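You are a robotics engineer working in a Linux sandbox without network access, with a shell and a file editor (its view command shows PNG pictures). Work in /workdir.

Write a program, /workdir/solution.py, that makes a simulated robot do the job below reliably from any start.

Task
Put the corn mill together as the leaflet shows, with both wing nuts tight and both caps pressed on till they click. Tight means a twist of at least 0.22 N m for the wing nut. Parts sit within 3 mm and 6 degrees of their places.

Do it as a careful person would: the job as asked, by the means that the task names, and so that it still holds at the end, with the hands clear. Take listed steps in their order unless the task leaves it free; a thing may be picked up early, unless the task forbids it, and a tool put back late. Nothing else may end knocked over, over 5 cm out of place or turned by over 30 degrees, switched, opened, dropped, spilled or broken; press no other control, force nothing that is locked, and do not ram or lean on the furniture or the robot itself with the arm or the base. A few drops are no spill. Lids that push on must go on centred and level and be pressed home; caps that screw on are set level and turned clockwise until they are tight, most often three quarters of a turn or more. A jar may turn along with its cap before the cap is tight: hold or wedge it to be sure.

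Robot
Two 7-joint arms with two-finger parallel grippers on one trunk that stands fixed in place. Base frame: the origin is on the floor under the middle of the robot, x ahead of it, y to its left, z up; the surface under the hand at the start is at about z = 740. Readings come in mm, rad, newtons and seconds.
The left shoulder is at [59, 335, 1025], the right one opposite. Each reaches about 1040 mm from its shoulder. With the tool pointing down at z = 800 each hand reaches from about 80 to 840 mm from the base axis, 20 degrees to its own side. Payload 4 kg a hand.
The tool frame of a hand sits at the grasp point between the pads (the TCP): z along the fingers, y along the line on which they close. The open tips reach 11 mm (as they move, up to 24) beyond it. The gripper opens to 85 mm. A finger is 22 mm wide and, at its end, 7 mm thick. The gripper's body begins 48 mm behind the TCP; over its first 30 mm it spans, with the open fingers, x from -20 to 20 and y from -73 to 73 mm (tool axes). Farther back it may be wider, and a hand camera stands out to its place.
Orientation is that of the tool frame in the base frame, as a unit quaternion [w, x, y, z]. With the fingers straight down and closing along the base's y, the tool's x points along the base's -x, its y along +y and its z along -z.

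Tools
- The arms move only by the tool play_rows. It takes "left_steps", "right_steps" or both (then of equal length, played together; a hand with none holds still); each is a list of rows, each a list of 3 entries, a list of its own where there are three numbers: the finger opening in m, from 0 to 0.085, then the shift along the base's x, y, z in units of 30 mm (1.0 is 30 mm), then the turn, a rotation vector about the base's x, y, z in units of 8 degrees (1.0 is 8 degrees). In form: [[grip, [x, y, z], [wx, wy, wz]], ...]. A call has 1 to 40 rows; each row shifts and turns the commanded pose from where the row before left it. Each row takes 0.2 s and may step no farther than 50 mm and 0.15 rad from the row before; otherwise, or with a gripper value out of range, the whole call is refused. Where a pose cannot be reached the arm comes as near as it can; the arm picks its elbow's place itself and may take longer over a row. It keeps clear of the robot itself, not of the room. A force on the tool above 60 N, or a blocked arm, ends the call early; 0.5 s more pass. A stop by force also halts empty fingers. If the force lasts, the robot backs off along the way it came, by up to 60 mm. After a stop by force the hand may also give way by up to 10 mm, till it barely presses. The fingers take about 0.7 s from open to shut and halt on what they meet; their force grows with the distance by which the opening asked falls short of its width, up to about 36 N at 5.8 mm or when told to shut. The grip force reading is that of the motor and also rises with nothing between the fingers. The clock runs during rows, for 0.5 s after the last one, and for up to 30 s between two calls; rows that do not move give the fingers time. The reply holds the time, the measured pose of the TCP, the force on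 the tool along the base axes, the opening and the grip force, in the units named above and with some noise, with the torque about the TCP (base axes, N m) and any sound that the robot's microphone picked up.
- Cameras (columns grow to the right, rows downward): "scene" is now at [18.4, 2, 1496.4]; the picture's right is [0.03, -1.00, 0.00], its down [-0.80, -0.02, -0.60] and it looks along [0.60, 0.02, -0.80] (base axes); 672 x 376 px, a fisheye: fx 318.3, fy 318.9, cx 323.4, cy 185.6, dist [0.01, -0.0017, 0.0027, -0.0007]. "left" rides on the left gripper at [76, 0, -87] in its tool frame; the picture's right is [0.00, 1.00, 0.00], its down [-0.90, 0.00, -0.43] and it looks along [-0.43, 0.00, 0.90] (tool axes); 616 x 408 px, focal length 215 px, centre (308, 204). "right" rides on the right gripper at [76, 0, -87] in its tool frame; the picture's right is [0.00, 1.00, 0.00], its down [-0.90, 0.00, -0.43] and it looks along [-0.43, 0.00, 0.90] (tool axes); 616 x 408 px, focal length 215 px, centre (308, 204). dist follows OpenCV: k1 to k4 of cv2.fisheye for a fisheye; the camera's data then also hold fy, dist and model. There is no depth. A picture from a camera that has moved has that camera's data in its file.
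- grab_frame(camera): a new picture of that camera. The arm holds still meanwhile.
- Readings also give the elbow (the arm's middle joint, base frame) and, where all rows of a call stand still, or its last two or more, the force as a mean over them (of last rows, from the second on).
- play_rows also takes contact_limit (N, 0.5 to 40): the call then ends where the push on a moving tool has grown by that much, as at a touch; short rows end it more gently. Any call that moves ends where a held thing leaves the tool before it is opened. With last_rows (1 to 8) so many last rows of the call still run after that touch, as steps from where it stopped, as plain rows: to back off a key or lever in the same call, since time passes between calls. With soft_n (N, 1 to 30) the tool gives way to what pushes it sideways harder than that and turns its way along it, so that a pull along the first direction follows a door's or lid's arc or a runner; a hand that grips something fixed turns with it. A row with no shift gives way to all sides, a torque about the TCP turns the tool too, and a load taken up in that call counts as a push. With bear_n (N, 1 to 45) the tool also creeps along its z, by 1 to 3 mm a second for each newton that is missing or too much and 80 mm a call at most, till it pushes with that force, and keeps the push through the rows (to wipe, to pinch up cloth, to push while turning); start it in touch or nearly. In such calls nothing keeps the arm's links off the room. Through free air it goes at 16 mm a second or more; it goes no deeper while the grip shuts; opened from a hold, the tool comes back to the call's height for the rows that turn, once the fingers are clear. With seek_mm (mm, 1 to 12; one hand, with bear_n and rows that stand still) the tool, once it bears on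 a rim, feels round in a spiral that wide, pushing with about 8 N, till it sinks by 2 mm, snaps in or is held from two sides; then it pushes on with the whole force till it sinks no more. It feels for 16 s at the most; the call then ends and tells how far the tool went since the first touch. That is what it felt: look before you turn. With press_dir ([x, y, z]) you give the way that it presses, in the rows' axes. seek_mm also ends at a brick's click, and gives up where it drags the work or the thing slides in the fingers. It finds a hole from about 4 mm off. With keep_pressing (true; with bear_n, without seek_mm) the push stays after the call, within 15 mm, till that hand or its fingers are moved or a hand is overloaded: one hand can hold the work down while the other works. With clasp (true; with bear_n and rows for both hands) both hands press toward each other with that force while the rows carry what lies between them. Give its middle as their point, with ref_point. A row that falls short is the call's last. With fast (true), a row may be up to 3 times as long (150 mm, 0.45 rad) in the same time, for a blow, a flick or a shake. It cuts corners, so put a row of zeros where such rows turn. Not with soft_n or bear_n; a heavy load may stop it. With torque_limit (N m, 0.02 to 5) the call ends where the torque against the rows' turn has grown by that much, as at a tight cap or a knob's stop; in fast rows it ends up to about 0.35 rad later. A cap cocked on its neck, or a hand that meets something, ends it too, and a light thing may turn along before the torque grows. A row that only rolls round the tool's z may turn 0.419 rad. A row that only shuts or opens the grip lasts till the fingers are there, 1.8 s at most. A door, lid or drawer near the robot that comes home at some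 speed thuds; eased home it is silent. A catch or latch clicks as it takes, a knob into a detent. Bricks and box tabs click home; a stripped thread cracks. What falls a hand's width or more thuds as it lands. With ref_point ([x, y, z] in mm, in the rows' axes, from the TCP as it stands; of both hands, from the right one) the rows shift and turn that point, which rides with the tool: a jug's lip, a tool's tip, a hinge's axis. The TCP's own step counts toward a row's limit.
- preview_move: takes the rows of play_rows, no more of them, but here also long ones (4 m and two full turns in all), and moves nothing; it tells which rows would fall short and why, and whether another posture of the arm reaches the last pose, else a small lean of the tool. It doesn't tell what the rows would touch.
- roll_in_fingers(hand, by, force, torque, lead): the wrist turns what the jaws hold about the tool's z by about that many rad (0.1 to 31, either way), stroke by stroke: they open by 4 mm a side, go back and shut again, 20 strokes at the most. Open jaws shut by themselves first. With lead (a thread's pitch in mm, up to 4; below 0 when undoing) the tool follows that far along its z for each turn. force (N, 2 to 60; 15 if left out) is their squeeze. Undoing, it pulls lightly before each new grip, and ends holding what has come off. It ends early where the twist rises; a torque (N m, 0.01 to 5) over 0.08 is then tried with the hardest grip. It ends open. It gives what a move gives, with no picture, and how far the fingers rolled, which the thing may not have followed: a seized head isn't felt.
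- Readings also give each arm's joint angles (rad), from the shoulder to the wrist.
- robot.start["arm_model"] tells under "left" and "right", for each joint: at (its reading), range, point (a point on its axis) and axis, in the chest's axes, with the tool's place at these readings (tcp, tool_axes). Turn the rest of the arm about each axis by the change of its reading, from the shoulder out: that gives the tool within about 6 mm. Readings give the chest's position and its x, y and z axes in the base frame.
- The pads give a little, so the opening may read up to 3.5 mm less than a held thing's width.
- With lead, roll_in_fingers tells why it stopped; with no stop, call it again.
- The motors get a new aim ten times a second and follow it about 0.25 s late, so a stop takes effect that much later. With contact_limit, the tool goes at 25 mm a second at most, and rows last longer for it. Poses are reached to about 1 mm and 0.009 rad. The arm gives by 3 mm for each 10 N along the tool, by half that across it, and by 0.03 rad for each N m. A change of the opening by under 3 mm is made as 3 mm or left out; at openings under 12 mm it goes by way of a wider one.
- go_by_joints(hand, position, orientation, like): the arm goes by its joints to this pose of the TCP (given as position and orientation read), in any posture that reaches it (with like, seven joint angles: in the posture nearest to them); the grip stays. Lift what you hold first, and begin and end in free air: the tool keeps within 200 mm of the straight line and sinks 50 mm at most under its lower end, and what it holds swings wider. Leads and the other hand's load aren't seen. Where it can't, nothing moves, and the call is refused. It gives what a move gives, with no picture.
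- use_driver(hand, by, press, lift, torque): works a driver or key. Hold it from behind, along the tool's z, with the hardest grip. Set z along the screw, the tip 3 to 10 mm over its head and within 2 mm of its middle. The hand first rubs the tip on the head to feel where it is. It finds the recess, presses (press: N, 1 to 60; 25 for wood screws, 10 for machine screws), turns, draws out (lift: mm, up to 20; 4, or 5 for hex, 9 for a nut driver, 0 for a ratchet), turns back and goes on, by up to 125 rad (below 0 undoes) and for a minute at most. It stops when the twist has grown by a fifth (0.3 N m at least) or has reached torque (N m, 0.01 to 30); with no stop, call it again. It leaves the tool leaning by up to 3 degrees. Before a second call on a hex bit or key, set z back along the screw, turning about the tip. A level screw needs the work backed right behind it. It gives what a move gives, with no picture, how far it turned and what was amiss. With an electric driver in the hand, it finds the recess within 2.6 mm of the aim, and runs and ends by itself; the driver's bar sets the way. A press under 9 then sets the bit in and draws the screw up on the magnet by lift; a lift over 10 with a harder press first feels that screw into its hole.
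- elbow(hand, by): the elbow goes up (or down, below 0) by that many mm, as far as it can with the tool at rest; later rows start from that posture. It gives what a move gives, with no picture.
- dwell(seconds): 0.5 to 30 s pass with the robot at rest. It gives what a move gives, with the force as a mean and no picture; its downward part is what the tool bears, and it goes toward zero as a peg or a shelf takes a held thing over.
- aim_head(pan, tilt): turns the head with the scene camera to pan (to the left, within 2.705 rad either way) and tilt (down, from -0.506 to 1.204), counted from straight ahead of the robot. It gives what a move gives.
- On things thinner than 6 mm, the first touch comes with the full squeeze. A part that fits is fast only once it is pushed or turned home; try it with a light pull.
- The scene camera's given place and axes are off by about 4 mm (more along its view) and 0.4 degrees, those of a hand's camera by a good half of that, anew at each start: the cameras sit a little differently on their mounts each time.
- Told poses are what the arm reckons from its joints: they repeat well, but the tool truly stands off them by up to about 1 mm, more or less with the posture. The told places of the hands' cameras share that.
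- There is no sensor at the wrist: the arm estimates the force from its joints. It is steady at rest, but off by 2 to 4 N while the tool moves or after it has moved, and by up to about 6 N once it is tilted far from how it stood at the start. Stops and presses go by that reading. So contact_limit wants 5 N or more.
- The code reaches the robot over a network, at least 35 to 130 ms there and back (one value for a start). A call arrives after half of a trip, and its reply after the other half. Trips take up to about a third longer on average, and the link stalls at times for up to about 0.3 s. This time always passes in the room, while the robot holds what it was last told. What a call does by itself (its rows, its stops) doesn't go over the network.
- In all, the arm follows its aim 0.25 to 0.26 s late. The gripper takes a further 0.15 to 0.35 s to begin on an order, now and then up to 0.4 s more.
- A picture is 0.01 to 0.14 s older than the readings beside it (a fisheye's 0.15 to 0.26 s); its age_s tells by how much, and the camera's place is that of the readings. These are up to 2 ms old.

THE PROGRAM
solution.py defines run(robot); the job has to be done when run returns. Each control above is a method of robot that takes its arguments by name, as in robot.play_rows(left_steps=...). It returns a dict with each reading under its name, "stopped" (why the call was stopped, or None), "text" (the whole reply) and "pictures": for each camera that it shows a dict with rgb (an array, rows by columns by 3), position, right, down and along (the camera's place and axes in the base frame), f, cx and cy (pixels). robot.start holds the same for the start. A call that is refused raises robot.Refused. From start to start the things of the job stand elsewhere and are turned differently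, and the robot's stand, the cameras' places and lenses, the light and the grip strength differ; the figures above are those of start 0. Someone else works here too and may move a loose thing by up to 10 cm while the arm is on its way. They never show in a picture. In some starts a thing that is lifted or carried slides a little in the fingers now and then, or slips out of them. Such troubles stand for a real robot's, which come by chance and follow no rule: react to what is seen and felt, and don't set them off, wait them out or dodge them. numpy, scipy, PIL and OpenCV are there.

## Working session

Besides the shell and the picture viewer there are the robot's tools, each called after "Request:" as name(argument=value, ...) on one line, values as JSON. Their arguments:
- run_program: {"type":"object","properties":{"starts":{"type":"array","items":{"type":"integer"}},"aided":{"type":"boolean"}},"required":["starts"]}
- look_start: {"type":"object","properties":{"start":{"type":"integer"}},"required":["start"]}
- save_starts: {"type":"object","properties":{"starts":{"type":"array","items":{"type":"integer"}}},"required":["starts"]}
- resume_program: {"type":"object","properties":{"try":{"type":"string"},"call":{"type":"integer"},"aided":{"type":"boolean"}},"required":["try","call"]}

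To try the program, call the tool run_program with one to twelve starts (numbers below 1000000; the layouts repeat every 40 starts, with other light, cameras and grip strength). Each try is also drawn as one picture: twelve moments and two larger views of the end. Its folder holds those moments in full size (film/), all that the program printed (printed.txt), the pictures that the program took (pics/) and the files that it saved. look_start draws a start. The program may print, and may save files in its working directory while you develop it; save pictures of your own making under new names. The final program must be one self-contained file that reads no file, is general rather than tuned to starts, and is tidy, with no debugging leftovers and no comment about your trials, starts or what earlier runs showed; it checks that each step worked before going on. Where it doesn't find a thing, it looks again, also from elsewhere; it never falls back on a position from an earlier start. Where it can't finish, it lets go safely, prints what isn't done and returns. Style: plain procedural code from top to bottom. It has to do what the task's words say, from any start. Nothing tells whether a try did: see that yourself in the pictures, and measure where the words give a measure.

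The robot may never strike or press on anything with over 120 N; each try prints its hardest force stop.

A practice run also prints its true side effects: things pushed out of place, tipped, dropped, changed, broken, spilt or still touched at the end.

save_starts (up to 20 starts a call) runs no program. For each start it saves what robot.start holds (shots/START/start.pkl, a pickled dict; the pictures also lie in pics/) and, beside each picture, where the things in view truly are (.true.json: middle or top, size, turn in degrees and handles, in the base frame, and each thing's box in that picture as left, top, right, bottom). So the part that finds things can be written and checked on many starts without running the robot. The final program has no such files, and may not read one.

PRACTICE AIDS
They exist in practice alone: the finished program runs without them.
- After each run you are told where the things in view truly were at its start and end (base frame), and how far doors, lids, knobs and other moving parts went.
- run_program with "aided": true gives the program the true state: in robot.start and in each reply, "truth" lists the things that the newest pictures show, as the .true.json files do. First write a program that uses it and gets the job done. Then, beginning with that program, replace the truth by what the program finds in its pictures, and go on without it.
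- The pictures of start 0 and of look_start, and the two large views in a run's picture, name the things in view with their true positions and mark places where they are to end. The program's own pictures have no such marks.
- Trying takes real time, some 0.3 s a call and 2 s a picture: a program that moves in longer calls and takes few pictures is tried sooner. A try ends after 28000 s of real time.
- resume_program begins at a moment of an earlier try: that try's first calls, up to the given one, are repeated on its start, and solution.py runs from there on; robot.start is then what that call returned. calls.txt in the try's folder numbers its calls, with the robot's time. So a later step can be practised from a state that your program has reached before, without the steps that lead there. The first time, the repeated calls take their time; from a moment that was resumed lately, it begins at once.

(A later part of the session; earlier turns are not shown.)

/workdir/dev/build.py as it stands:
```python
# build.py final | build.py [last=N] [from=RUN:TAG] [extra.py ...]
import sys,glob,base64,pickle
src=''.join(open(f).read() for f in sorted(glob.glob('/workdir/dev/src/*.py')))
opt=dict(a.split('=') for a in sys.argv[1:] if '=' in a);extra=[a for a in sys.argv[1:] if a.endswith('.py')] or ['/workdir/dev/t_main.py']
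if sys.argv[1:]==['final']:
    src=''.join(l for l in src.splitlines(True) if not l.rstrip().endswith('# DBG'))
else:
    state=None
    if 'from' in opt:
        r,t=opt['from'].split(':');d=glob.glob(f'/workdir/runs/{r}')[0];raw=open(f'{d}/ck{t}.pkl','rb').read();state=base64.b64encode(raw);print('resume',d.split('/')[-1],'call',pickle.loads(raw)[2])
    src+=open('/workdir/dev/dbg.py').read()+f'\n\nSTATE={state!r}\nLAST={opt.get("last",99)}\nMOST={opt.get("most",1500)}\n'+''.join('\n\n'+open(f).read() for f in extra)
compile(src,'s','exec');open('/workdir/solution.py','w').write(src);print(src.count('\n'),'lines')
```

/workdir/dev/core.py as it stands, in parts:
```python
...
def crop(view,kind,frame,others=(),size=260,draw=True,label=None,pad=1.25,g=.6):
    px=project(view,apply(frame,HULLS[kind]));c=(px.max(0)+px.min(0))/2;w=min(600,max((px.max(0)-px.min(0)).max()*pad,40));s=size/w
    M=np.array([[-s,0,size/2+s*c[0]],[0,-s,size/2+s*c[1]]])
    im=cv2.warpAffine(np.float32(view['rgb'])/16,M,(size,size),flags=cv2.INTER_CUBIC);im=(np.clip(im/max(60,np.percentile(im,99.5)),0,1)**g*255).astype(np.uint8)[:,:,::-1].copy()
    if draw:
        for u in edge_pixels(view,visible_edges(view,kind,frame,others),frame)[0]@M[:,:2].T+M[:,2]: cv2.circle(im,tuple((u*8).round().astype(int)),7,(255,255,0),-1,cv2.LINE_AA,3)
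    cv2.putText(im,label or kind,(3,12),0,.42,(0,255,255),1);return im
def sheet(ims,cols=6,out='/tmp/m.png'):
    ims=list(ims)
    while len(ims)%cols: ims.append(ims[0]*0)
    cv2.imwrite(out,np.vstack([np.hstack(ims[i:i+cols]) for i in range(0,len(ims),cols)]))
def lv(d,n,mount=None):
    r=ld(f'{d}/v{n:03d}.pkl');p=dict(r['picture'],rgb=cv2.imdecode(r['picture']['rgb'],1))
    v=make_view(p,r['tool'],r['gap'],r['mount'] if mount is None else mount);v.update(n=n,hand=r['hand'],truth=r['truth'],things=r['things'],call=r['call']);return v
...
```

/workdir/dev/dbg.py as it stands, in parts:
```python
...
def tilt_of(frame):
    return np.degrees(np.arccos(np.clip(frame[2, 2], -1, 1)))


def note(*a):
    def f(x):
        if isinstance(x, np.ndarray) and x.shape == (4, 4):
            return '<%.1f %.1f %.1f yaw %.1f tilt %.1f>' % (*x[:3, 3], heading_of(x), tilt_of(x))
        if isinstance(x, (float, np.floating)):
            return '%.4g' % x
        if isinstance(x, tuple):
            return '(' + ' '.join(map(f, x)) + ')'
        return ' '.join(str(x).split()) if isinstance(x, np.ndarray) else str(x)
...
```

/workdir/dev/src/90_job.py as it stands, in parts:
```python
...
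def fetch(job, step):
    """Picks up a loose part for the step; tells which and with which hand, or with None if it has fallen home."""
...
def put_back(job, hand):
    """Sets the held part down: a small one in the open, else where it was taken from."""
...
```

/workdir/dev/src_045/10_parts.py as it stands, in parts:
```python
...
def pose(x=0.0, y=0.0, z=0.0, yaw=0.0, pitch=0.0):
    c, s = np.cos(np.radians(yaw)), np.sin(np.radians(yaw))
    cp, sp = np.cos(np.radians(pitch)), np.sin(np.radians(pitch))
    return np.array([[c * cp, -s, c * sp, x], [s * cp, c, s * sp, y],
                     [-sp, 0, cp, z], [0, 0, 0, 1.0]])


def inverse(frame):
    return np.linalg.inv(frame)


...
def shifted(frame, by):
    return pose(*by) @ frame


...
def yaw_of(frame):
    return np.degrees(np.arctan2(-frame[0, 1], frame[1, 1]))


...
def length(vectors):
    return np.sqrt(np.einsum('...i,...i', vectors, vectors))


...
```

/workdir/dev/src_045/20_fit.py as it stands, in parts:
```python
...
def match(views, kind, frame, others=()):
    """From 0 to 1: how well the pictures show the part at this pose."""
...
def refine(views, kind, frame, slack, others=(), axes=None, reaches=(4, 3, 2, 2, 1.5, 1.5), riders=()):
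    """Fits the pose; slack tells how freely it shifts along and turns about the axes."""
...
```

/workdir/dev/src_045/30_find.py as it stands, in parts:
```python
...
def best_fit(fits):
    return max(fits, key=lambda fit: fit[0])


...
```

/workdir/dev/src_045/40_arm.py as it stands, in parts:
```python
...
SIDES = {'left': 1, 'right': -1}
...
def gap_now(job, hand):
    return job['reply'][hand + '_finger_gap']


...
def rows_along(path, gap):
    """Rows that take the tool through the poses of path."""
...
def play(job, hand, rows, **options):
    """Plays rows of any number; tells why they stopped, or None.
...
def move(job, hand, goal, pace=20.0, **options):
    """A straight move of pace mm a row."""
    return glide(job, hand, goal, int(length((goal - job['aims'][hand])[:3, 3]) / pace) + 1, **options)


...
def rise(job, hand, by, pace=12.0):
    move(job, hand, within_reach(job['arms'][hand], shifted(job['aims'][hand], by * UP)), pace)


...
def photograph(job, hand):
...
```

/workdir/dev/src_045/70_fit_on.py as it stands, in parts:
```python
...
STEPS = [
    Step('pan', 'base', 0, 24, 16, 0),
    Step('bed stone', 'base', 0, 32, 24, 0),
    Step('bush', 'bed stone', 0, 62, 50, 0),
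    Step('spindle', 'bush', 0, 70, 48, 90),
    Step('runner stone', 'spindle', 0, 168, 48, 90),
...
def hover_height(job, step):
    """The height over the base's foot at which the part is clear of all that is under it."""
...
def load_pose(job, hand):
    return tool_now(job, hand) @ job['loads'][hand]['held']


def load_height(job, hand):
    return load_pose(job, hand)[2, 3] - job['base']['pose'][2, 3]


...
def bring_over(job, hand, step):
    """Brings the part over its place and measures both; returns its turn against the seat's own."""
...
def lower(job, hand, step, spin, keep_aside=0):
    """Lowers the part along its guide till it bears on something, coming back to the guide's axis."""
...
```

```bash
cd /workdir/dev; sed -i '/ws=\[t/d;/w=min(ws/d' a_.py; python3 a_.py
```

```text
s/024_start0 11h 105 [-4.08  0.2  20.3 ] gap 16 16.0 refit [-0.    0.31] 0.68 tilt 5.0 post [0.1 0.07] 0.48 ['152.8']
s/024_start0 12h 111 [-3.62  0.61 19.87] gap 16 16.0 refit [-0.62  0.61] 0.64 tilt 3.9 post [-0. 0.15] 0.35 ['165.4', '165.4']
s/024_start1 11h 134 [-0.43 -0.01 19.2 ] gap 16 16.0 refit [-0.34  0.05] 0.57 tilt 3.2 post [0.07 0.27] 0.54 ['152']
s/024_start1 12h 140 [-3.71  0.28 19.86] gap 16 16.0 refit [-0.35 -0.06] 0.56 tilt 5.0 post [-0.16 0.02] 0.32 ['152.2']
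/024_start10 11h 101 [-0.24  0.1  19.  ] gap 15.8 15.8 refit [ 0.15 -0.1 ] 0.8 tilt 0.1 post [-0.18 0.34] 0.53 ['164.3', '153.2']
/024_start10 12h 107 [ 0.53 -0.55 18.4 ] gap 15.8 15.2 refit [0.53 0.25] 0.77 tilt 4.0 post [0.07 0.06] 0.56 ['153.9']
/024_start11 11h 94 [ 0.09  0.03 18.4 ] gap 16 16.0 refit [-0.35  0.13] 0.73 tilt 0.2 post [-0.12 -0.12] 0.52 ['153.5']
/024_start11 12h 100 [-0.09  0.23 18.7 ] gap 16 16.0 refit [0.12 0.03] 0.7 tilt 0.1 post [-0.41 0.31] 0.5 ['153.1']
/024_start16 11h 94 [ 0.11  0.63 19.  ] gap 15.9 15.9 refit [ 0.12 -0.26] 0.74 tilt 0.3 post [0.29 0.07] 0.36 ['153.6']
/024_start16 12h 100 [-0.1 -0.1 18.9] gap 15.9 15.9 refit [-0.12  0.19] 0.7 tilt 1.4 post [0.39 0.08] 0.48 ['153.7']
s/024_start4 11h 107 [ 0.19  0.79 19.  ] gap 15.9 15.9 refit [-0.27  0.15] 0.71 tilt 1.7 post [-0.07 0.36] 0.42 ['153.1']
s/024_start4 12h 113 [-0.24 -0.01 18.3 ] gap 15.9 14.4 refit [1.22 0.2 ] 0.77 tilt 7.2 post [-0.09 0.27] 0.52 ['153.7']
s/024_start6 11h 94 [-0.11  0.02 19.  ] gap 15.9 15.9 refit [-0.13  0.36] 0.69 tilt 0.1 post [ 0.15 -0.22] 0.49 ['153.2']
s/024_start6 12h 100 [ 1.15 -0.04 18.8 ] gap 15.9 15.9 refit [-0.08 -0.17] 0.68 tilt 0.7 post [-0.06 0.31] 0.61 ['153.4']
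s/024_start7 11h 101 [ 0.    0.17 19.3 ] gap 16 16.0 refit [-0.16 -0.17] 0.65 tilt 0.9 post [-0.03 -0.15] 0.56 ['152.8']
s/024_start7 12h 107 [-0.58  0.16 19.1 ] gap 16 16.0 refit [ 0.04 -0.25] 0.64 tilt 0.2 post [ 0.11 -0.23] 0.52 ['152.7']
s/024_start9 11h 99 [-4.02  0.17 20.31] gap 16 16.0 refit [-0.11  0.43] 0.62 tilt 0.5 post [0.16 0.17] 0.5 ['153']
s/024_start9 12h 105 [-0.04 -0.19 19.5 ] gap 16 16.0 refit [-0.41 -0.07] 0.79 tilt 0.3 post [-0. 0.03] 0.53 ['152.4']
045_start122 11h 111 [-0.22 -0.06 19.7 ] gap 16.1 16.1 refit [0.02 0.11] 0.77 tilt 1.5 post [0.21 0.01] 0.49 ['152.1']
045_start122 12h 117 [-0.5 -0.1 18.8] gap 16.1 16.1 refit [-0.2  0.1] 0.76 tilt 0.5 post [ 0.23 -0.01] 0.45 ['153.1']
045_start130 11h 104 [-0.26 -0.04 19.  ] gap 16.1 16.1 refit [0.15 0.47] 0.82 tilt 0.7 post [-0.33 0.25] 0.44 ['153.1']
045_start130 12h 119 [ 4.85  0.43 20.07] gap 16.1 16.1 refit [0.09 0.08] 0.81 tilt 0.8 post [ 0.04 -0.41] 0.49 ['152.2']
045_start133 11h 139 [ 0.28 -0.04 19.7 ] gap 16 16.0 refit [-0.    0.32] 0.71 tilt 1.4 post [ 0.12 -0.32] 0.46 ['152.3']
045_start133 12h 145 [-4.2   0.1  19.37] gap 16 16.0 refit [-0.53  0.05] 0.75 tilt 1.1 post [ 0.04 -0.24] 0.35 ['153.6']
045_start134 11h 109 [-0.11  0.25 19.1 ] gap 16 16.0 refit [-0.28 -0.01] 0.79 tilt 1.2 post [0.13 0.11] 0.52 ['152.9']
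045_start134 12h 115 [-4.06  0.12 20.2 ] gap 16 16.0 refit [0.08 0.25] 0.74 tilt 1.8 post [ 0.04 -0.04] 0.35 ['152.9']
045_start135 11h 94 [ 0.22 -0.01 18.6 ] gap 16.1 16.1 refit [-0.37 -0.17] 0.76 tilt 0.9 post [ 0.32 -0.14] 0.5 ['153.4']
045_start135 12h 100 [-0.11  0.26 19.6 ] gap 16.1 16.1 refit [0.02 0.24] 0.67 tilt 0.4 post [ 0.12 -0.48] 0.46 ['152.3']
045_start136 11h 94 [-0.35  0.1  18.5 ] gap 16 16.0 refit [-0.33 -0.55] 0.7 tilt 1.2 post [ 0.26 -0.12] 0.46 ['154.4']
045_start136 12h 100 [-0.16 -0.22 18.5 ] gap 16 16.0 refit [-0.69 -0.2 ] 0.67 tilt 1.3 post [ 0.06 -0.11] 0.47 ['154.3']
/045_start20 11h 103 [-3.91 -0.05 19.72] gap 16 16.0 refit [-0.11  0.12] 0.73 tilt 2.2 post [ 0.19 -0.04] 0.52 ['160.2', '153.2']
/045_start20 12h 109 [-5.25 -0.08 20.22] gap 16 16.0 refit [-0.17  0.13] 0.44 tilt 5.9 post [-0.32 -0.09] 0.42 ['153.7']
/045_start21 11h 104 [ 3.77  1.04 20.25] gap 15.9 14.9 refit [ 0.41 -0.28] 0.77 tilt 2.3 post [-0.65 -0.07] 0.48 ['161.6', '160.8']
/045_start22 11h 111 [ 3.66 -0.31 20.37] gap 16 16.0 refit [-0.08  0.59] 0.72 tilt 0.5 post [ 0.15 -0.27] 0.37 ['153']
/045_start22 12h 117 [ 3.86 -0.18 20.14] gap 16 16.0 refit [-0.56  0.56] 0.81 tilt 0.6 post [0.09 0.01] 0.48 ['152.9']
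/045_start23 11h 99 [ 0.44  0.23 18.5 ] gap 15.8 15.8 refit [-0.44 -0.06] 0.83 tilt 0.7 post [ 0.08 -0.25] 0.52 ['153.6']
/045_start23 12h 105 [-0.34  0.13 18.8 ] gap 15.8 15.8 refit [-0.44 -0.36] 0.81 tilt 0.3 post [-0.27 -0.27] 0.54 ['153.3']
/045_start24 11h 106 [ 0.23 -0.02 19.3 ] gap 15.9 15.9 refit [-0.32  0.33] 0.78 tilt 1.7 post [0.23 0.14] 0.46 ['152.6']
/045_start24 12h 112 [ 0.26  0.07 18.4 ] gap 15.9 15.9 refit [0.04 0.15] 0.68 tilt 0.0 post [-0.19 -0.26] 0.46 ['153.5']
/045_start25 11h 94 [ 3.96  0.36 20.32] gap 15.9 15.9 refit [-0.64 -0.17] 0.8 tilt 1.1 post [-0. -0.06] 0.49 ['153.1']
/045_start25 12h 100 [ 4.29  0.34 19.96] gap 15.9 15.9 refit [-0.25 -0.08] 0.76 tilt 0.6 post [ 0.2 -0.2] 0.43 ['153.2']
```

```bash
cd /workdir/dev; sed -n '/^def play(/,$p' src/40_arm*; cat t_main.py; sed -n 60,90p dbg.py; W=150 ./st 024_start0 12 24 | tail -16
```

```text
def play(job, hand, rows, **options):
    """Plays rows of any number; tells why they stopped, or None.

    The arm comes to rest a little off its aim, differently each time, so moves
    begin from the aim, which the readings correct only in part.
    """
    for first in range(0, len(rows), 40):
        if ask(job, 'play_rows', **{hand + '_steps': rows[first:first + 40]}, **options)['stopped']:
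            break
    aim, tool = job['aims'][hand], tool_now(job, hand)
    for _, shift, turn in rows:
        aim = shifted(turned(aim, 8 * np.array(turn), aim[:3, 3]), 30 * np.array(shift))
    off = length((tool - aim)[:3, 3]) > 2.5 or length(turn_between(aim, tool)) > 1
    job['aims'][hand] = between(aim, tool, 1 if off or 'bear_n' in options or job['reply']['stopped'] else 0.3)
    job['grip'][hand] = rows[-1][0] * 1000
    load = job['loads'][hand]
    if load:
        load['pose'] = tool @ load['held']
        if 'left the tool' in str(job['reply']['stopped']):
            lose_load(job, hand)
    return job['reply']['stopped']


def glide(job, hand, goal, count, **options):
    """A straight move in count rows."""
    path = [between(job['aims'][hand], goal, share) for share in np.linspace(0, 1, count + 1)]
    return play(job, hand, rows_along(path, job['grip'][hand]), **options)


def move(job, hand, goal, pace=20.0, **options):
    """A straight move of pace mm a row."""
    return glide(job, hand, goal, int(length((goal - job['aims'][hand])[:3, 3]) / pace) + 1, **options)


def descend(job, hand, goal):
    """A straight move that is slow at its end and stops at a touch."""
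    start = job['aims'][hand]
    far = length((goal - start)[:3, 3])
    left = [rest for rest in (*range(400, 4, -4), 4, 2.5, 1.2) if rest < far]
    path = [start, *(between(goal, start, rest / far) for rest in left), goal]
    return play(job, hand, rows_along(path, job['grip'][hand]), contact_limit=9)


def rise(job, hand, by, pace=12.0):
    move(job, hand, within_reach(job['arms'][hand], shifted(job['aims'][hand], by * UP)), pace)


def set_grip(job, hand, gap):
    play(job, hand, still_rows(gap, 1))


def bear(job, hand, force, rows=None, **options):
    """Presses straight down with that force."""
    rows = rows or still_rows(job['grip'][hand], 3)
    return play(job, hand, rows, bear_n=force, press_dir=[0, 0, -1], **options)


def arch(arm, start, goal, turn, height):
    """Three lists of poses: up from start to the height, over with the turn, and down to goal."""
    a, b = start[:3, 3], goal[:3, 3]
    corners = np.array([[*a, 0], [*a[:2], max(a[2], height), 0], [*b[:2], max(b[2], height), 1], [*b, 1]])
    lean, upright = lean_of(goal) - lean_of(start), min(abs(turn) / 90, 1)
    legs = []
    for first, last in zip(corners, corners[1:]):
        angle = np.hypot(turn, lean) * (last[3] - first[3])
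        count = int(np.ceil(max(length(last[:3] - first[:3]) / 34, angle / 6.3) - 0.02))
        legs.append([])
        for share in np.linspace(0, 1, count + 1)[1:]:
            *point, done = first + (last - first) * (share - 0.05 * np.sin(2 * np.pi * share))
            leaning = (lean_of(start) + lean * done) * (1 - upright * np.sin(np.pi * done))
            legs[-1].append(within_reach(arm, tool_pose(point, yaw_of(start) + turn * done, leaning)))
    return legs


def free_path(job, hand, goal, gap):
    """The lowest path to goal that keeps well clear of all things; failing that the clearest, or None."""
    arm, load, start = job['arms'][hand], job['loads'][hand], job['aims'][hand]
    roll = arm['roll sign'] * np.degrees(job['reply'][hand + '_joint angles'][6])
    bearings = [np.degrees(np.arctan2(*to_wrist(arm, tool)[1::-1])) for tool in (start, goal)]
    rough = posture(arm, goal)[3] - roll + bearings[1] - bearings[0]
    turn = rough + wrap(yaw_of(goal) - yaw_of(start) - rough)
    least = min(start[2, 3], goal[2, 3])
    if length((goal - start)[:2, 3]) > 160:
        hang = max(tool[2, 3] - lowest(load['kind'], tool @ load['held']) for tool in (start, goal)) if load else 25
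        least = max(least, MAT + 90 + hang)
    cloud, best = obstacles(job), (-np.inf, None)
    at_ends = [clearance(cloud, tool, gap, load) for tool in (start, goal)]
    for height in np.arange(least, max(least + 1, 1140), 15):
        up, over, down = arch(arm, start, goal, turn, height)
        path = [start, *up, *over, *down, goal]
        over = [path[len(up)], *over]
        over += [between(a, b, 0.5) for a, b in zip(over, over[1:])]
        wanted = ((up, min(at_ends[0], 8) - 3), (over, 18), (down, min(at_ends[1], 8) - 3))
        spare = min(clearance(cloud, tool, gap, load) - room for leg, room in wanted for tool in leg)
        if spare >= 0:
            return path
        if spare > best[0] + 1:
            best = (spare, path)
    note('   tight path', best[0], at_ends, max(tool[2, 3] for tool in best[1]))  # DBG
    return best[1] if best[0] > -14 else None


def raise_elbow(job, hand):
    """The elbow wanders sideways as the hand turns; brings it back up, away from the wall."""
    arm = job['arms'][hand]
    for _ in range(3):
        way = arm['shoulder'] + to_elbow(arm, to_wrist(arm, tool_now(job, hand))) - job['reply'][hand + '_elbow']
        if length(way) > 70 and way[2] > 3:
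            ask(job, 'elbow', hand=hand, by=float(way[2] + 3))


def travel(job, hand, goal, gap=None):
    """Takes the hand to goal over everything that is in the way; tells if it arrived."""
    gap = job['grip'][hand] if gap is None else gap
    for _ in range(3):
        raise_elbow(job, hand)
        path = None if is_too_far(job['arms'][hand], goal) else free_path(job, hand, goal, gap)
        if path is None:
            note('   travel refused', hand, goal)  # DBG
            return False
        rows = rows_along(path, gap)
        stages = 1 + int(sum(8 * length(np.array(turn)) for _, _, turn in rows) / 150)
        for stage in np.array_split(range(len(rows)), stages):
            if play(job, hand, [rows[i] for i in stage]):
                return False
            raise_elbow(job, hand)
        tool = tool_now(job, hand)
        if length((tool - goal)[:3, 3]) < 4 and length(turn_between(tool, goal)) < 2:
            return True
        note('   travel short', hand, (tool - goal)[:3, 3].round(1), turn_between(tool, goal).round(1), job['reply'][hand + '_joint angles'], np.round(posture(job['arms'][hand], tool)), np.round(posture(job['arms'][hand], goal)))  # DBG
        if length(np.array(job['reply'][hand + '_force'])[:2]) > 12:
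            break
    return False


def choose_rests(job):
    """Gives each hand a place to rest, high up beyond its end of the mat, that the other keeps away from."""
    for hand, other in itertools.permutations(SIDES):
        arm, x = job['arms'][hand], -SIDES[hand] * (ROOM - 30)
        shoulder = apply(inverse(job['mat']), arm['shoulder'])
        y = shoulder[1] + np.sqrt(max(350 ** 2 - (x - shoulder[0]) ** 2, 200 ** 2))
        arm['rest'] = tool_pose(apply(job['mat'], [x, y, 350]), 150 * SIDES[hand])
        arm['mat'] = job['mat']
        job['arms'][other]['neighbour'] = np.linspace(arm['shoulder'], arm['rest'][:3, 3], 8)


def park(job, hand):
    return travel(job, hand, job['arms'][hand]['rest'])


def unwind(job, hand):
    """Undoes, at the place of rest, the turn that the shoulder and the upper arm have made against each other."""
    if park(job, hand):
        shoulder, pitch, upper, *others = job['reply'][hand + '_joint angles']
        ask(job, 'go_by_joints', hand=hand, like=[shoulder - upper, pitch * np.cos(upper), 0.0, *others],
            position=job['reply'][hand + '_position'], orientation=job['reply'][hand + '_orientation'])
        job['aims'][hand] = tool_now(job, hand)


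def use_hand(job, hand):
    if job['at work'] != hand:
        park(job, 'left' if hand == 'right' else 'right')
    job['at work'] = hand
    if abs(job['reply'][hand + '_joint angles'][2]) > 1.9 and not job['loads'][hand]:
        unwind(job, hand)


def hands_in_turn(job):
    """Both hands, first the one at work."""
    return sorted(SIDES, key=lambda hand: hand != job['at work'])


def photograph(job, hand):
    picture = ask(job, 'grab_frame', camera=hand)['pictures'][hand]
    view = make_view(picture, tool_now(job, hand), gap_now(job, hand), job['mounts'][hand])
    load = job['loads'][hand]
    if load:
        view['load'] = [(load['kind'], view['tool'] @ load['held'])]
    keep(job, hand, picture, view)  # DBG
    return view


def eye_pose(target, distance, yaw, lean, slant):
    """The tool's pose that sets its camera at a distance from target, slant off the vertical."""
    tool = tool_pose((0, 0, 0), yaw, lean)
    eye = target + distance * pose(yaw=yaw, pitch=-slant)[:3, 2]
    return shifted(tool, eye - apply(tool, CAMERA_AT))


def new_job(robot):
    job = {'robot': robot, 'reply': robot.start, 'things': [], 'base': None, 'mat': None,
           'placed': [], 'done': 0, 'at work': None, 'sounds': [],
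           'arms': {hand: read_arm(robot.start, hand) for hand in SIDES},
           'grip': dict.fromkeys(SIDES, 85.0), 'loads': dict.fromkeys(SIDES),
           'mounts': {hand: np.eye(4) for hand in SIDES}}
    job['aims'] = {hand: tool_now(job, hand) for hand in SIDES}
    return job
def restore(job):
    import base64
    if STATE:
        state, first, DBG['calls'], DBG['n'] = pickle.loads(base64.b64decode(STATE)); job.update(state)
        for t in job['things']:
            if 'hold' in t: t['hold'] = Hold(*t['hold'])
    else:
        survey(job)


def run(robot):
    import traceback
    robot = spy(robot); job = new_job(robot)
    try:
        restore(job)
        rest = STEPS[LAST + 1:]; del STEPS[LAST + 1:]
        assemble(job)
        if rest: checkpoint(job, rest[0])
        else:
            look_at(job, 'right', job['base']['pose'][:3, 3] + 170 * UP, 230, (180, 150), (55, 50, 45, 40))
            clear_hands(job)
            print('END')
    except Exception:
        note(traceback.format_exc()); print(traceback.format_exc()[-100:])
    p = dict(picture, rgb=cv2.imencode('.png', picture['rgb'])[1])
    pickle.dump(dict(picture=p, hand=hand, tool=view['tool'], gap=view['gap'], mount=job['mounts'].get(hand, np.eye(4)), truth=DBG['last'].get('truth'), call=DBG['calls'],
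                     things=[dict(t) for t in job['things']]), open('v%03d.pkl' % DBG['n'], 'wb'))


def checkpoint(job, step):
    i = job['done']
    tag = '%d%s' % (i, 'h' if any(job['loads'].values()) else '')
    DBG[tag] = DBG.get(tag, 0) + 1
    note('== step', tag, step.kind, 'call', DBG['calls'], 't', DBG['t'])
    pickle.dump(({k: v for k, v in job.items() if k not in ('robot', 'reply')}, i, DBG['calls'], DBG['n']), open('ck%s%s.pkl' % (tag, '_%d' % DBG[tag] if DBG[tag] > 1 else ''), 'wb'))
   gripped washer 110 16 moved [-0.35 0.28 -0. ] held [-3.62 0.61 19.87] 0.33
== step 12h washer call 327 t 658.6
   load 111 slide -1.5 gain 0.01 
   measured base 111 [-0.27 0.43 0. ] <671.3 63.4 750.0 yaw -85.8> 0.39
   post [-0. 0.15] 0.35
    #331 667.9 r cont=9 [679. -33.9 935.6] yaw -131.7 F [-0.2 -0.5 1.3] Tz 0.03 gap 16 | STOP6: force
   lower 148.5 -> 165.4 [ 0.91 -0.21]
    #332 669.6 r cont=9 [678.9 -33.9 935.6] yaw -131.8 F [-0.2 -0.2 1. ] Tz 0.02 gap 16 | STOP6: force
   lower 148.5 -> 165.4 [ 0.95 -0.14]
   load 112 slide -0.5 gain 0 
    #334 675 r bear=10 seek=4 [676.4 -33.6 923.9] yaw -132.2 F [0.8 0.4 0.3] Tz 0.06 gap 16 | went: [-2.8, 0.3, -11.7] / STOP3: it sank and bears agai
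   sought 153.7 [-1.57 -0.02]
   measured base 113 [0.06 0.28 0. ] <671.3 63.9 750.0 yaw -85.7> 0.36
   post [-0.03 0.1 ] 0.33
   measured washer 113 [-0.32 -0.45 0. ] <98.4 -0.3 148.5 yaw -50.3> 0.58
   home 113 1.007
```

```bash
cd /workdir/dev; for f in is_taken is_open_ground known_things lose_sight; do sed -n "/^def $f(/,/^$/p" src/*; done; sed -n '1,60p' src/60_pick*; sed -n '/^def is_holding(/,/^def free_spots/p' src/60_pick*
```

```text
def is_taken(place, known):
    return any(depth_within(place, *thing) > -4 and lowest(*thing) < max(place[2], MAT + 1) + 7 for thing in known)

def is_open_ground(kind, place):
    """If a place in the mat's frame is on the table, and off the fixtures and pictures that look like the part."""
    alike, behind = FIXTURES[len(RAILS):] if kind == 'washer' else [SOCKET], 150 if kind == 'spindle' else np.inf
    return HULLS['mat'][:, 1].min() - 40 < place[1] < behind and not is_over(alike, place, 2)

def known_things(job, *but):
    """The kinds and poses of the things that have been found, without those in the hands."""
    return [(thing['kind'], thing['pose']) for thing in job['things']
            if thing['pose'] is not None and not any(thing is other for other in (*but, *job['loads'].values()))]

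def lose_sight(thing):
    """Takes note that a part has to be looked for again, first where it last was."""
    thing.update({'pose': None, 'fitted': False, 'last place': middle_of(thing['kind'], thing['pose'])})



# ---------------------------------------------------------------- choosing a grasp

LEANS = (0, 10, -10, 20, -20, 30, -30, 38, -38)
STEEP_LEANS = (*LEANS, 25, 45, -45, -52, -59, -65)

# width: between the pads; low: of the finger tips over the part's foot; rim: how far from
# the axis a wall is gripped; yaws: the ways of gripping it, against its own yaw; skew:
# how far off these the pads still meet its hub; swing: how far it may have to be turned
# either way till its square fits; along: how far from its foot a fallen part is gripped,
# with low counted from what it lies on; give: how much closer the pads may come; x: where
# on a long part.
Hold = collections.namedtuple('Hold', 'width low rim yaws skew swing along leans give x',
                              defaults=(0, tuple(range(0, 360, 15)), 0, 0, 0, LEANS, 2.5, 0))
HOLDS = {
    'pan': Hold(3.2, 12, rim=74.5),
    'bed stone': Hold(26, 25.5, swing=50),
    'bush': Hold(22, 13),
    'spindle': Hold(6.9, 113.5, yaws=(0, 90, 180, 270)),
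    'runner stone': Hold(55, 25.5, yaws=tuple(range(0, 360, 6)), swing=12),
    'worm': Hold(22, 8),
    'hopper': Hold(4.5, 45, rim=50.5),
    'tube': Hold(18, 96),
    'bridge': Hold(32, 0, yaws=(0, 180)),
    'washer': Hold(16, -5, yaws=(0, 180), leans=LEANS[:5], give=3),
    'wing nut': Hold(16.8, 2, yaws=(0, 180), skew=18),
    'crank': Hold(22, 5, yaws=(0, 180), skew=14, swing=10),
    'black cap': Hold(20.8, 3),
    'grip': Hold(24, 20),
    'blue cap': Hold(14.4, 3),
}
WING_TIPS = [Hold(37, 6, yaws=(90, 270)), Hold(37, 11.2, yaws=(90, 270), leans=LEANS[:3])]
SELF_RIGHTING = ('wing nut', *CAPS)
FLAT_WASHER = Hold(16, -0.5, leans=(12, -12, 22, -22, 30, -30), give=3)
LEANING_WASHER = Hold(16, 0.3, yaws=(90, 270), along=0.8, leans=LEANS[:5], give=3)
COUNTERWEIGHT = Hold(31.5, 2.5, yaws=(90, 270), along=37, leans=(25, 30, 38, 45, -45, -52, -59), x=WEIGHT_X)
FALLEN_GRIPS = {'wing nut': (37, 16), 'bush': (22, 17), 'worm': (22, 18), 'grip': (24, 28), 'tube': (18, 104),
                'spindle': (9.8, 62), 'crank': (22, -1), 'black cap': (20.8, 13), 'blue cap': (14.4, 12)}
# These only serve to lay a part out in the open.
SPARE_GRIPS, SPARE_LEANS = {'tube': (61, 25), 'spindle': (100, 81, 45, 9)}, (0, 10, -10, 20, -20, -30, -38)

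# yaw: against the part's own; side: picks a bowl's wall, or an edge of the pads; gap: on the way in.
Grasp = collections.namedtuple('Grasp', 'hand hold yaw lean side gap')


def is_raised(kind, frame):
    """If it is a washer that lies on a rail, where the finger tips can reach under it."""
    return kind == 'washer' and abs(lowest(kind, frame) - MAT - LOOKS[kind].raised) < 3.5


def holds_of(kind, frame):
    """The holds that suit a part as it rests, the best first."""
    if kind == 'crank' and abs(frame[2, 2]) < 0.8:
        return [COUNTERWEIGHT]
    if is_lying(frame) and kind in FALLEN_GRIPS:
        width, along = FALLEN_GRIPS[kind]
        across = Hold(width, 1, yaws=(90, 270), along=along, leans=STEEP_LEANS)
        if kind in SLENDER:
            return [across, *(across._replace(along=along, leans=SPARE_LEANS) for along in SPARE_GRIPS[kind])]
def is_holding(job, hand, hold):
    return hold.width - hold.give < gap_now(job, hand) < hold.width + 3


def approach(job, thing, grasp, hover):
    """Brings the hand over a part, looking at it on the way; tells if it rests as was planned for."""
    kind, hand, planned, views = thing['kind'], grasp.hand, thing['pose'], []
    offset = 75 + HEIGHTS[kind] / 2 * (not is_lying(planned))
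    for _ in range(2):
        tool = grasp_pose(kind, thing['pose'], grasp, hover)
        goal = tool if views else side_look(job, hand, tool, grasp.gap, (offset, -offset))
        if not travel(job, hand, goal, grasp.gap) and (views or not travel(job, hand, tool, grasp.gap)):
            thing['misses'].append(yaw_of(tool))
            return False
        views.append(photograph(job, hand))
        if not sight(job, thing, views):
            seek_again(job, thing)
            return False
        if length(turn_between(planned, thing['pose'])) > 12:
            return False
    return length(middle_of(kind, thing['pose']) - middle_of(kind, planned)) < 6


def gripped_pose(job, thing, view):
    """Where a part is once the pads have shut on it and set it square."""
    kind, frame, tool = thing['kind'], thing['pose'], view['tool']
    axis, closing = frame[:3, 2], tool[:3, 1]
    endwise = (axis @ closing) * closing
    square = np.degrees(np.cross(axis, unit(max(endwise, axis - endwise, key=length))))
    frame = turned(frame, square, apply(tool, [0, 0, 18]))
    frame = refine_resting([view], kind, frame, known_things(job, thing), 1.7)
    if kind == 'spindle':
        frame = turned(frame, wrap(yaw_of(tool) - heading_of(frame), 90) * UP, apply(frame, 121 * UP))
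    return frame


def wings_rolled(frame):
    """A wing nut's pose once pads that shut on its wing tips have turned it and met its hub."""
    rolled = frame @ pose(yaw=90)
    return shifted(rolled, (lowest('wing nut', frame) - lowest('wing nut', rolled)) * UP)


def take_load(job, hand, thing, hold, frame):
    thing.update({'hold': hold, 'held': inverse(tool_now(job, hand)) @ frame, 'taken from': frame, 'slid': 0.0})
    job['loads'][hand] = thing


def nip(job, thing, grasp):
    """Shuts the pads' low corners on a flat washer, anew if they ride up over it."""
    kind, hand = thing['kind'], grasp.hand
    for _ in range(5):
        for gap in (24, 18.5, 15, 11.5):
            bear(job, hand, 6, still_rows(gap, 4), keep_pressing=True)
        note('   nip', gap_now(job, hand))  # DBG
        if is_holding(job, hand, grasp.hold):
            return
        rise(job, hand, 25)
        set_grip(job, hand, grasp.gap)
        score, frame = fit_near([photograph(job, hand)], kind, thing['pose'], (0,), known_things(job, thing))
        note('   left', DBG['n'], score, frame)  # DBG
        if score < FAIR or length((frame - thing['pose'])[:3, 3]) > 5:
            return
        thing['pose'] = frame
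        descend(job, hand, grasp_pose(kind, frame, grasp))


def pick(job, thing, grasp):
    """Takes a part; tells if it has it, or if that has to be tried again."""
    kind, hand, hold = thing['kind'], grasp.hand, grasp.hold
    use_hand(job, hand)
    hover = hover_of(kind, thing['pose'], hold)
    if not approach(job, thing, grasp, hover):
        return False
    tool = grasp_pose(kind, thing['pose'], grasp)
    move(job, hand, grasp_pose(kind, thing['pose'], grasp, hover))
    if descend(job, hand, tool):
        rise(job, hand, 1.5)
    thing['confirmed'] = False
    if length((tool_now(job, hand) - tool)[:3, 3]) < 4.5:
        if hold == FLAT_WASHER:
            nip(job, thing, grasp)
        else:
            set_grip(job, hand, 0.0)
    if kind == 'wing nut' and hold.width > 30 and is_holding(job, hand, HOLDS[kind]):
        hold, thing['pose'] = hold._replace(width=HOLDS[kind].width), wings_rolled(thing['pose'])
    if not is_holding(job, hand, hold):
        note('   missed', kind, gap_now(job, hand), tool_now(job, hand)[:3, 3] - tool[:3, 3], photograph(job, hand)['n'])  # DBG
        thing['misses'].append(yaw_of(tool))
        set_grip(job, hand, max(grasp.gap, gap_now(job, hand)))
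        rise(job, hand, hover)
        if len(thing['misses']) % 2 == 0:
            seek_again(job, thing)
        return False
    view = photograph(job, hand)
    frame = gripped_pose(job, thing, view)
    note('   gripped', kind, view['n'], gap_now(job, hand), 'moved', (frame - thing['pose'])[:3, 3], 'held', (inverse(view['tool']) @ frame)[:3, 3], round(match([view], kind, frame), 2))  # DBG
    take_load(job, hand, thing, hold, frame)
    rise(job, hand, 40, 8)
    if not is_holding(job, hand, hold):
        lose_load(job, hand)
    return True


def let_go(job, hand, back):
    """Opens the fingers a little and draws the hand straight up by back."""
    thing, job['loads'][hand] = job['loads'][hand], None
    set_grip(job, hand, thing['hold'].width + 12)
    rise(job, hand, back)


def set_down(job, hand, goal):
    """Sets the held part down at a pose on the mat."""
    thing = job['loads'][hand]
    if not travel(job, hand, shifted(goal @ inverse(thing['held']), 40 * UP)):
        raise Trouble(f"the {thing['kind']} cannot be set down")
    follow_load(job, hand, photograph(job, hand))
    descend(job, hand, shifted(goal @ inverse(thing['held']), -(1.5 + thing['slid']) * UP))
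    if thing['kind'] not in SMALL and thing['pose'][2, 3] > goal[2, 3] + 3:
        bear(job, hand, 8, seek_mm=4)
    let_go(job, hand, 50)
    thing['pose'] = goal


def free_spots(job, kind):
```

```bash
cd /workdir/dev; cat > t_x.py <<'E'
def wobble(job, hand, step, spin):
    heights = np.arange(step.mouth + 1.5, step.mouth - 3.5, -0.15)
    path = [shifted(tool_for(job, hand, step, spin, h), 1.0 * pose(yaw=45*i)[:3,0]) for i,h in enumerate(heights)]
    play(job, hand, rows_along([job['aims'][hand], *path], job['grip'][hand]), contact_limit=12)
    note('   wobbled', load_height(job, hand))

OFF = np.zeros(3)
_tool_for = tool_for
def tool_for(job, hand, step, spin, height):
    t = _tool_for(job, hand, step, spin, height)
    return shifted(t, pose(yaw=yaw_of(t))[:3,:3] @ OFF)

def assemble(job):
    step = STEPS[job['done']]
    for size in (1.0, 1.5):
      for ang in (0, 90, 180, 270):
        for way in 'BA':
            try:
                if not any(job['loads'].values()): fetch(job, step)
                hand = [h for h in SIDES if job['loads'][h]][0]; thing = job['loads'][hand]
                OFF[:] = 0
                spin = bring_over(job, hand, step)
                OFF[:] = size * pose(yaw=ang)[:3,0]
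                move(job, hand, tool_for(job, hand, step, spin, hover_height(job, step) - 14))
                if way == 'B': wobble(job, hand, step, spin)
                lower(job, hand, step, spin)
                h = load_height(job, hand); n = photograph(job, hand)['n']
                rise(job, hand, hover_height(job, step) - h, 4)
                v = dict(photograph(job, hand), load=[]); f = pose(*load_pose(job, hand)[:3,3], yaw_of(v['tool']))
                sc, r = best_fit([(match([v],'washer',r), r) for r in [refine([v],'washer',f@pose(pitch=p),[1,1,1,0,10,0],(),f) for p in (0,20,-20)]])
                note('RESULT', size, ang, way, round(h,1), n, 'tilt', tilt_of(r), sc, (inverse(f)@r)[:3,3], gap_now(job, hand))
                if tilt_of(r) > 8 or length((r-f)[:3,3]) > 0.9: put_back(job, hand)
            except Trouble as t:
                note('RESULT TROUBLE', size, ang, way, t)
    raise Exception('done')
E
python3 build.py from=045_start25:11h t_main.py t_x.py
```

```text
resume 045_start25 call 279
2847 lines
```

Request:
resume_program(try="045_start25", call=279)

```text
start 25: the program ran to its end; ended at 3844 s after 1403 calls; force stops 10, the hardest at 80 N; side effects: none; picture: runs/046_start25/film.png
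truly, at the start (base frame, mm): corn mill base middle [532.0, -30.0, 832.0], turned -93.0 degrees; masa pan middle [607.0, 326.0, 768.0], turned 17.0 degrees; furrowed bed stone middle [578.0, 166.0, 769.0], turned -93.0 degrees; bronze bush middle [433.0, 72.0, 760.0], turned 172.0 degrees; bronze bush middle [423.0, 10.0, 760.0], turned -93.0 degrees; steel spindle middle [574.0, -202.0, 822.0], turned -93.0 degrees; runner stone middle [357.0, 374.0, 769.0], turned -49.0 degrees; feed worm middle [421.0, -45.0, 765.0], turned -93.0 degrees; corn hopper middle [420.0, 166.0, 780.0], turned -93.0 degrees; spacer tube middle [571.0, -262.0, 811.0], turned -93.0 degrees; spacer tube middle [569.0, -316.0, 811.0], turned -93.0 degrees; bridge bar middle [361.0, -42.0, 762.0], turned -93.0 degrees; washer middle [353.0, -222.0, 758.0], turned -93.0 degrees; washer middle [351.0, -272.0, 758.0], turned -93.0 degrees; crank arm middle [490.0, -281.0, 788.0], turned -93.0 degrees; wooden crank grip middle [445.0, -282.0, 772.0], turned 65.0 degrees
truly, at the end (base frame, mm): corn mill base middle [530.0, -29.0, 832.0], turned -92.0 degrees; masa pan middle [531.0, -29.0, 784.0], turned 22.0 degrees; furrowed bed stone middle [530.0, -29.0, 793.0], turned -89.0 degrees; runner stone middle [530.0, -29.0, 817.0], turned 179.0 degrees; feed worm middle [529.0, -29.0, 852.0], turned -109.0 degrees; corn hopper middle [530.0, -29.0, 852.0], turned -121.0 degrees; spacer tube middle [534.0, 69.0, 827.0], turned -104.0 degrees; spacer tube middle [527.0, -127.0, 827.0], turned -89.0 degrees; bridge bar middle [530.0, -29.0, 893.0], turned -92.0 degrees; washer middle [353.0, -222.0, 758.0], turned -93.0 degrees; washer middle [460.0, -469.0, 741.0], turned -159.0 degrees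; crank arm middle [490.0, -281.0, 788.0], turned -93.0 degrees; wooden crank grip middle [445.0, -282.0, 772.0], turned 65.0 degrees; wing nut middle [373.0, -419.0, 760.0], turned -1.0 degrees; wing nut middle [447.0, -425.0, 760.0], turned -82.0 degrees; black spindle cap middle [404.0, -159.0, 758.0], turned 83.0 degrees
~~~~~^^^^^
  File "solution.py", line 2847, in assemble
    raise Exception('done')
Exception: done
```

```bash
cd /workdir/dev; grep -n 'RESULT\|wobbled\|lower\|gripped' ../runs/046_start25/log.txt | cut -c1-150 | head -70
```

```text
5:   wobbled 162.4
7:   lower 148.5 -> 153.1 [-0.44 1.04]
8:RESULT 1 0 B 153.1 95 tilt 1.47 0.7591 [-0.12 -0.37 -0.27] 15.9
13:   lower 148.5 -> 152.9 [-0.59 0.14]
14:RESULT 1 0 A 152.9 98 tilt 1.521 0.7854 [-0.37 0. -0.51] 15.9
19:   wobbled 161.5
21:   lower 148.5 -> 153 [-0.69 -0.51]
22:RESULT 1 90 B 153 101 tilt 2.235 0.7755 [-0.04 0. -0.17] 15.9
27:   lower 148.5 -> 152.8 [-0.64 -0.48]
28:RESULT 1 90 A 152.8 104 tilt 2.335 0.7286 [-0.13 -0.49 -0.26] 15.9
33:   wobbled 161.6
35:   lower 148.5 -> 153 [-0.26 0.13]
36:RESULT 1 180 B 153 107 tilt 2.561 0.7157 [-0.25 0.17 -0.36] 15.9
41:   lower 148.5 -> 153.1 [-0.19 -0.15]
42:RESULT 1 180 A 153.1 110 tilt 2.313 0.7457 [-0.31 -0.28 -0.45] 15.9
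47:   wobbled 165
49:RESULT TROUBLE 1 270 B the washer slipped out of the fingers
262:   gripped black cap 192 20.7 moved [ 0.77 0.23 -0.2 ] held [-12.01 0.2 13.95] 0.29
505:RESULT TROUBLE 1 270 A the washer is not to be found
617:RESULT TROUBLE 1.5 0 B no hand can bring the washer to its place
729:RESULT TROUBLE 1.5 0 A no hand can bring the washer to its place
1009:RESULT TROUBLE 1.5 90 B the washer could not be picked up
1016:RESULT TROUBLE 1.5 90 A no hand can bring the washer to its place
1112:RESULT TROUBLE 1.5 180 B the washer is not to be found
1209:RESULT TROUBLE 1.5 180 A the washer is not to be found
1300:RESULT TROUBLE 1.5 270 B the washer is not to be found
1397:RESULT TROUBLE 1.5 270 A the washer is not to be found
```

```bash
cd /workdir/dev; sed -n '43,270p' ../runs/046_start25/log.txt | grep -v 'inf None\|keep=True\|plan ' | cut -c1-170 | head -60; grep -n 'above 60\|N on the tool\|stopped in row' ../runs/046_start25/log.txt | grep -v 'changed by as much' | cut -c1-220 | head -14; cat > a_.py <<'E'
from core import *
d='/workdir/runs/046_start25'
ims=[]
for n in (109,110,112):
    v=lv(d,n); f=v['tool']@pose(3.9,0,20.25); ims.append(crop(v,'washer',f,size=400,draw=False,label=str(n),pad=4))
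for n in (113,114,115):
    v=lv(d,n); ims.append(crop(v,'washer',pose(534,69,850),size=400,draw=False,label=str(n),pad=18))
sheet(ims,3)
E
python3 a_.py
```

```text
   load 112 slide 0 gain 0 
   measured base 112 [0.31 0.33 0. ] <532.1 -29.4 750.0 yaw -92.6 tilt 0.0> 0.37
   post [ 0.02 -0.14] 0.44
    #328 606.9 r cont=12 [536.8 68.9 935.7] yaw 134.4 F [-3.2 -4.9 5.6] Tz -0.17 gap 15.9 | 
   wobbled 165
    #329 608.7 r cont=9 [537.2 68.5 930. ] yaw 134.8 F [1.7 0.9 2.6] Tz -0.12 gap 8.7 | stopped in row 5 (right hand): the held thing left the tool; the commanded pose is
RESULT TROUBLE 1 270 B the washer slipped out of the fingers
   try washer [708.12 30.83] 0.39 <716.4 29.6 740.0 yaw 0.0 tilt 0.0>
   try washer [464.12 -95.17] 0 <456.1 -103.2 750.0 yaw 0.0 tilt 0.0>
   try washer [674.12 214.83] -0 <666.1 206.8 740.0 yaw 0.0 tilt 0.0>
   try washer [708.12 116.83] 0.25 <715.5 121.2 740.0 yaw 0.0 tilt 0.0>
   try washer [710.12 -47.17] 0.16 <708.3 -42.2 740.0 yaw 0.0 tilt 0.0>
   try washer [694.12 -71.17] 0.32 <689.5 -63.1 740.0 yaw 0.0 tilt 0.0>
   try washer [698.12 96.83] 0.23 <706.4 104.8 740.0 yaw 0.0 tilt 0.0>
   try washer [ 434.12 -107.17] 0 <435.8 -111.8 750.0 yaw 0.0 tilt 0.0>
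      on guide 0.1634 <534.3 72.4 900.7 yaw -92.6 tilt 0.0>
   seek washer [537.12 67.83 750. ] [113, 114, 115] (0.3519 <510.6 31.3 770.0 yaw 1.8 tilt 6.2>) (0.1634 <534.3 72.4 900.7 yaw -92.6 tilt 0.0>)
   try washer [709.65 25.07] 0.3 <712.8 20.9 740.0 yaw 0.0 tilt 0.0>
   try washer [405.65 -6.93] 0.1 <406.7 0.3 750.0 yaw 0.0 tilt 0.0>
   try washer [717.65 307.07] -0 <709.6 299.2 740.0 yaw 0.0 tilt 0.0>
   try washer [705.65 307.07] 0 <709.6 313.1 740.0 yaw 0.0 tilt 0.0>
   try washer [705.65 121.07] 0.38 <713.3 126.2 740.0 yaw 0.0 tilt 0.0>
   try washer [753.65 105.07] 0.33 <762.1 101.2 740.0 yaw 0.0 tilt 0.0>
   try washer [445.65 -16.93] 0 <437.6 -24.9 750.0 yaw 0.0 tilt 0.0>
   try washer [703.65 51.07] 0.16 <703.6 56.9 740.0 yaw 0.0 tilt 0.0>
      on guide 0.395 <538.4 64.7 920.2 yaw -92.6 tilt 0.0>
   seek washer [580.65 158.07 750. ] [116, 117, 118] (0.5083 <544.1 66.2 917.1 yaw -90.1 tilt 32.1>) (0.3413 <711.2 26.5 744.0 yaw 90.4 tilt 31.8>)
      on guide 0.1507 <533.3 72.3 900.0 yaw -92.6 tilt 0.0>
      closer [119, 120, 121] 0 <535.7 58.2 750.0 yaw 0.0 tilt 0.0> 0.1638 <543.5 49.9 898.4 yaw -135.0 tilt 29.3>
    #354 675.1 r  [568.6 -30.6 939.8] yaw -179.9 F [ 0.8 -2.2 0.1] Tz -0.22 gap 85.2 | heard: thud
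   try washer [ 719.12 -160.74] 0.62 <720.6 -162.9 740.0 yaw 0.0 tilt 0.0>
   try washer [ 733.12 -100.74] 0.48 <736.9 -104.0 740.0 yaw 0.0 tilt 0.0>
   try washer [743.12 -70.74] 0.57 <745.2 -71.2 740.0 yaw 0.0 tilt 0.0>
   try washer [ 715.12 -176.74] 0.49 <717.9 -181.8 740.0 yaw 0.0 tilt 0.0>
   try washer [701.12 99.26] 0.25 <703.6 102.1 740.0 yaw 0.0 tilt 0.0>
   try washer [717.12 119.26] 0.21 <719.2 123.6 740.0 yaw 0.0 tilt 0.0>
   try washer [505.12 93.26] -0.1 <497.0 83.5 750.0 yaw 0.0 tilt 0.0>
   try washer [707.12 -98.74] 0.42 <711.6 -103.6 740.0 yaw 0.0 tilt 0.0>
      on guide 0.2562 <533.5 63.0 917.3 yaw -126.1 tilt 13.0>
   seek washer [572.12 -31.74 750. ] [122, 123, 124] (0.6159 <720.6 -162.9 740.0 yaw 0.0 tilt 0.0>) (0.5313 <677.3 -48.1 756.4 yaw -162.4 tilt 13.6>)
      closer [125, 126, 127] 0.2101 <716.0 -157.5 740.0 yaw 0.0 tilt 0.0> 0.321 <703.3 -146.7 745.0 yaw -93.8 tilt 28.5>
      closer [128, 129, 130] 0 <677.2 -49.9 740.0 yaw 0.0 tilt 0.0> 0.546 <682.7 -56.3 751.5 yaw -1.6 tilt 42.4>
   try washer [521.84 307.6 ] 0 <529.8 315.6 750.0 yaw 0.0 tilt 0.0>
   try washer [545.84 317.6 ] 0.01 <553.9 309.3 750.0 yaw 0.0 tilt 0.0>
   try washer [277.84 3.6 ] 0.29 <268.9 11.7 740.0 yaw 0.0 tilt 0.0>
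   try washer [379.84 23.6 ] 0.27 <380.2 24.1 750.0 yaw 0.0 tilt 0.0>
   try washer [313.84 111.6 ] 0.22 <313.9 113.6 750.0 yaw 0.0 tilt 0.0>
   try washer [293.84 165.6 ] 0.18 <289.6 165.7 740.0 yaw 0.0 tilt 0.0>
   try washer [347.84 29.6 ] 0.33 <348.1 29.4 757.0 yaw 0.0 tilt 0.0>
   try washer [323.84 31.6 ] 0.13 <324.9 34.6 750.0 yaw 0.0 tilt 0.0>
   seek washer [390.84 166.6 750. ] [131, 132, 133] (0.1105 <293.2 179.6 744.0 yaw 89.4 tilt 29.9>)
   try washer [ 517.31 -172.21] 0 <521.3 -178.2 750.0 yaw 0.0 tilt 0.0>
   try washer [519.31 125.79] 0.01 <517.2 129.8 750.0 yaw 0.0 tilt 0.0>
   try washer [307.31 -60.21] 0.32 <306.8 -60.8 750.0 yaw 0.0 tilt 0.0>
   try washer [ 539.31 -162.21] -0.01 <537.5 -158.5 750.0 yaw 0.0 tilt 0.0>
   try washer [397.31 -58.21] 0.22 <397.9 -58.4 750.0 yaw 0.0 tilt 0.0>
   try washer [533.31 119.79] -0.01 <525.1 114.1 750.0 yaw 0.0 tilt 0.0>
   try washer [ 267.31 -196.21] 0.32 <260.2 -188.0 740.0 yaw 0.0 tilt 0.0>
   try washer [545.31 105.79] 0.24 <545.4 103.6 750.0 yaw 0.0 tilt 0.0>
   seek washer [382.31 -23.21 750. ] [134, 135, 136] (0.1232 <283.7 -25.6 743.0 yaw 89.4 tilt 29.5>)
48:    #329 608.7 r cont=9 [537.2 68.5 930. ] yaw 134.8 F [1.7 0.9 2.6] Tz -0.12 gap 8.7 | stopped in row 5 (right hand): the held thing left the tool; the commanded pose is now the measured one
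728:    #1035 2288 r  [ 918.6 -218.2 864.9] yaw 179.7 F [-4.8 2.3 0.2] Tz -0.16 gap 0 | stopped in row 26 (right hand): the force on the tool passed its limit at 76 N (the readings are from after the stop); the commanded
826:    #1140 2543 r  [ 912.4 -152.2 836.8] yaw -162.8 F [-7. 2.7 0.9] Tz 0.46 gap 34.8 | stopped in row 5 (right hand): the force on the tool passed its limit at 69 N (the readings are from after the stop); the commande
832:    #1143 2547 r  [ 908.2 -164.8 834. ] yaw -164.0 F [-2.9 3.6 -0.5] Tz 0.02 gap 29.1 | stopped in row 5 (right hand): the force on the tool passed its limit at 69 N (the readings are from after the stop); the comman
838:    #1147 2556 r  [ 905. -156. 832.9] yaw 1.7 F [-11.5 -1.2 3.8] Tz -0.27 gap 37.2 | stopped in row 5 (right hand): the force on the tool passed its limit at 75 N (the readings are from after the stop); the commanded
845:    #1151 2561 r  [ 904.5 -156.2 834.9] yaw 0.4 F [-2.9 0.4 1.1] Tz -0.23 gap 27.6 | stopped in row 4 (right hand): the force on the tool passed its limit at 72 N (the readings are from after the stop); the commanded
856:    #1156 2573 r  [ 883.3 -202.6 783.3] yaw -169.9 F [-1.5 0.6 1.2] Tz -0.22 gap 38.7 | stopped in row 4 (right hand): the held thing left the tool; the commanded pose is now the measured one
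857:    #1158 2581 r  [ 904.5 -196.7 792.8] yaw -2.6 F [-5.4 2.6 -1.8] Tz -0.03 gap 41.1 | stopped in row 15 (right hand): the force on the tool passed its limit at 60 N (the readings are from after the stop); the comman
870:    #1167 2601 r  [ 904.6 -159.5 836.4] yaw 0.7 F [-3.1 0.8 1.5] Tz 0.11 gap 36.3 | stopped in row 4 (right hand): the force on the tool passed its limit at 80 N (the readings are from after the stop); the commanded 
883:    #1175 2622 r  [ 894.8 -148.2 821.5] yaw 1.7 F [-8.9 1.3 3.6] Tz -0.27 gap 35.7 | stopped in row 4 (right hand): the force on the tool passed its limit at 73 N (the readings are from after the stop); the commanded
899:    #1187 2646 r  [ 903. -164.1 833.3] yaw 1.3 F [-4.1 -1.6 -0.6] Tz 0.11 gap 38.1 | stopped in row 4 (right hand): the force on the tool passed its limit at 72 N (the readings are from after the stop); the commanded
1015:    #1294 2899 r  [ 919.5 -111. 862.1] yaw -179.4 F [-1.9 1.2 -0.4] Tz 0.09 gap 0 | stopped in row 27 (right hand): the force on the tool passed its limit at 61 N (the readings are from after the stop); the commande
```

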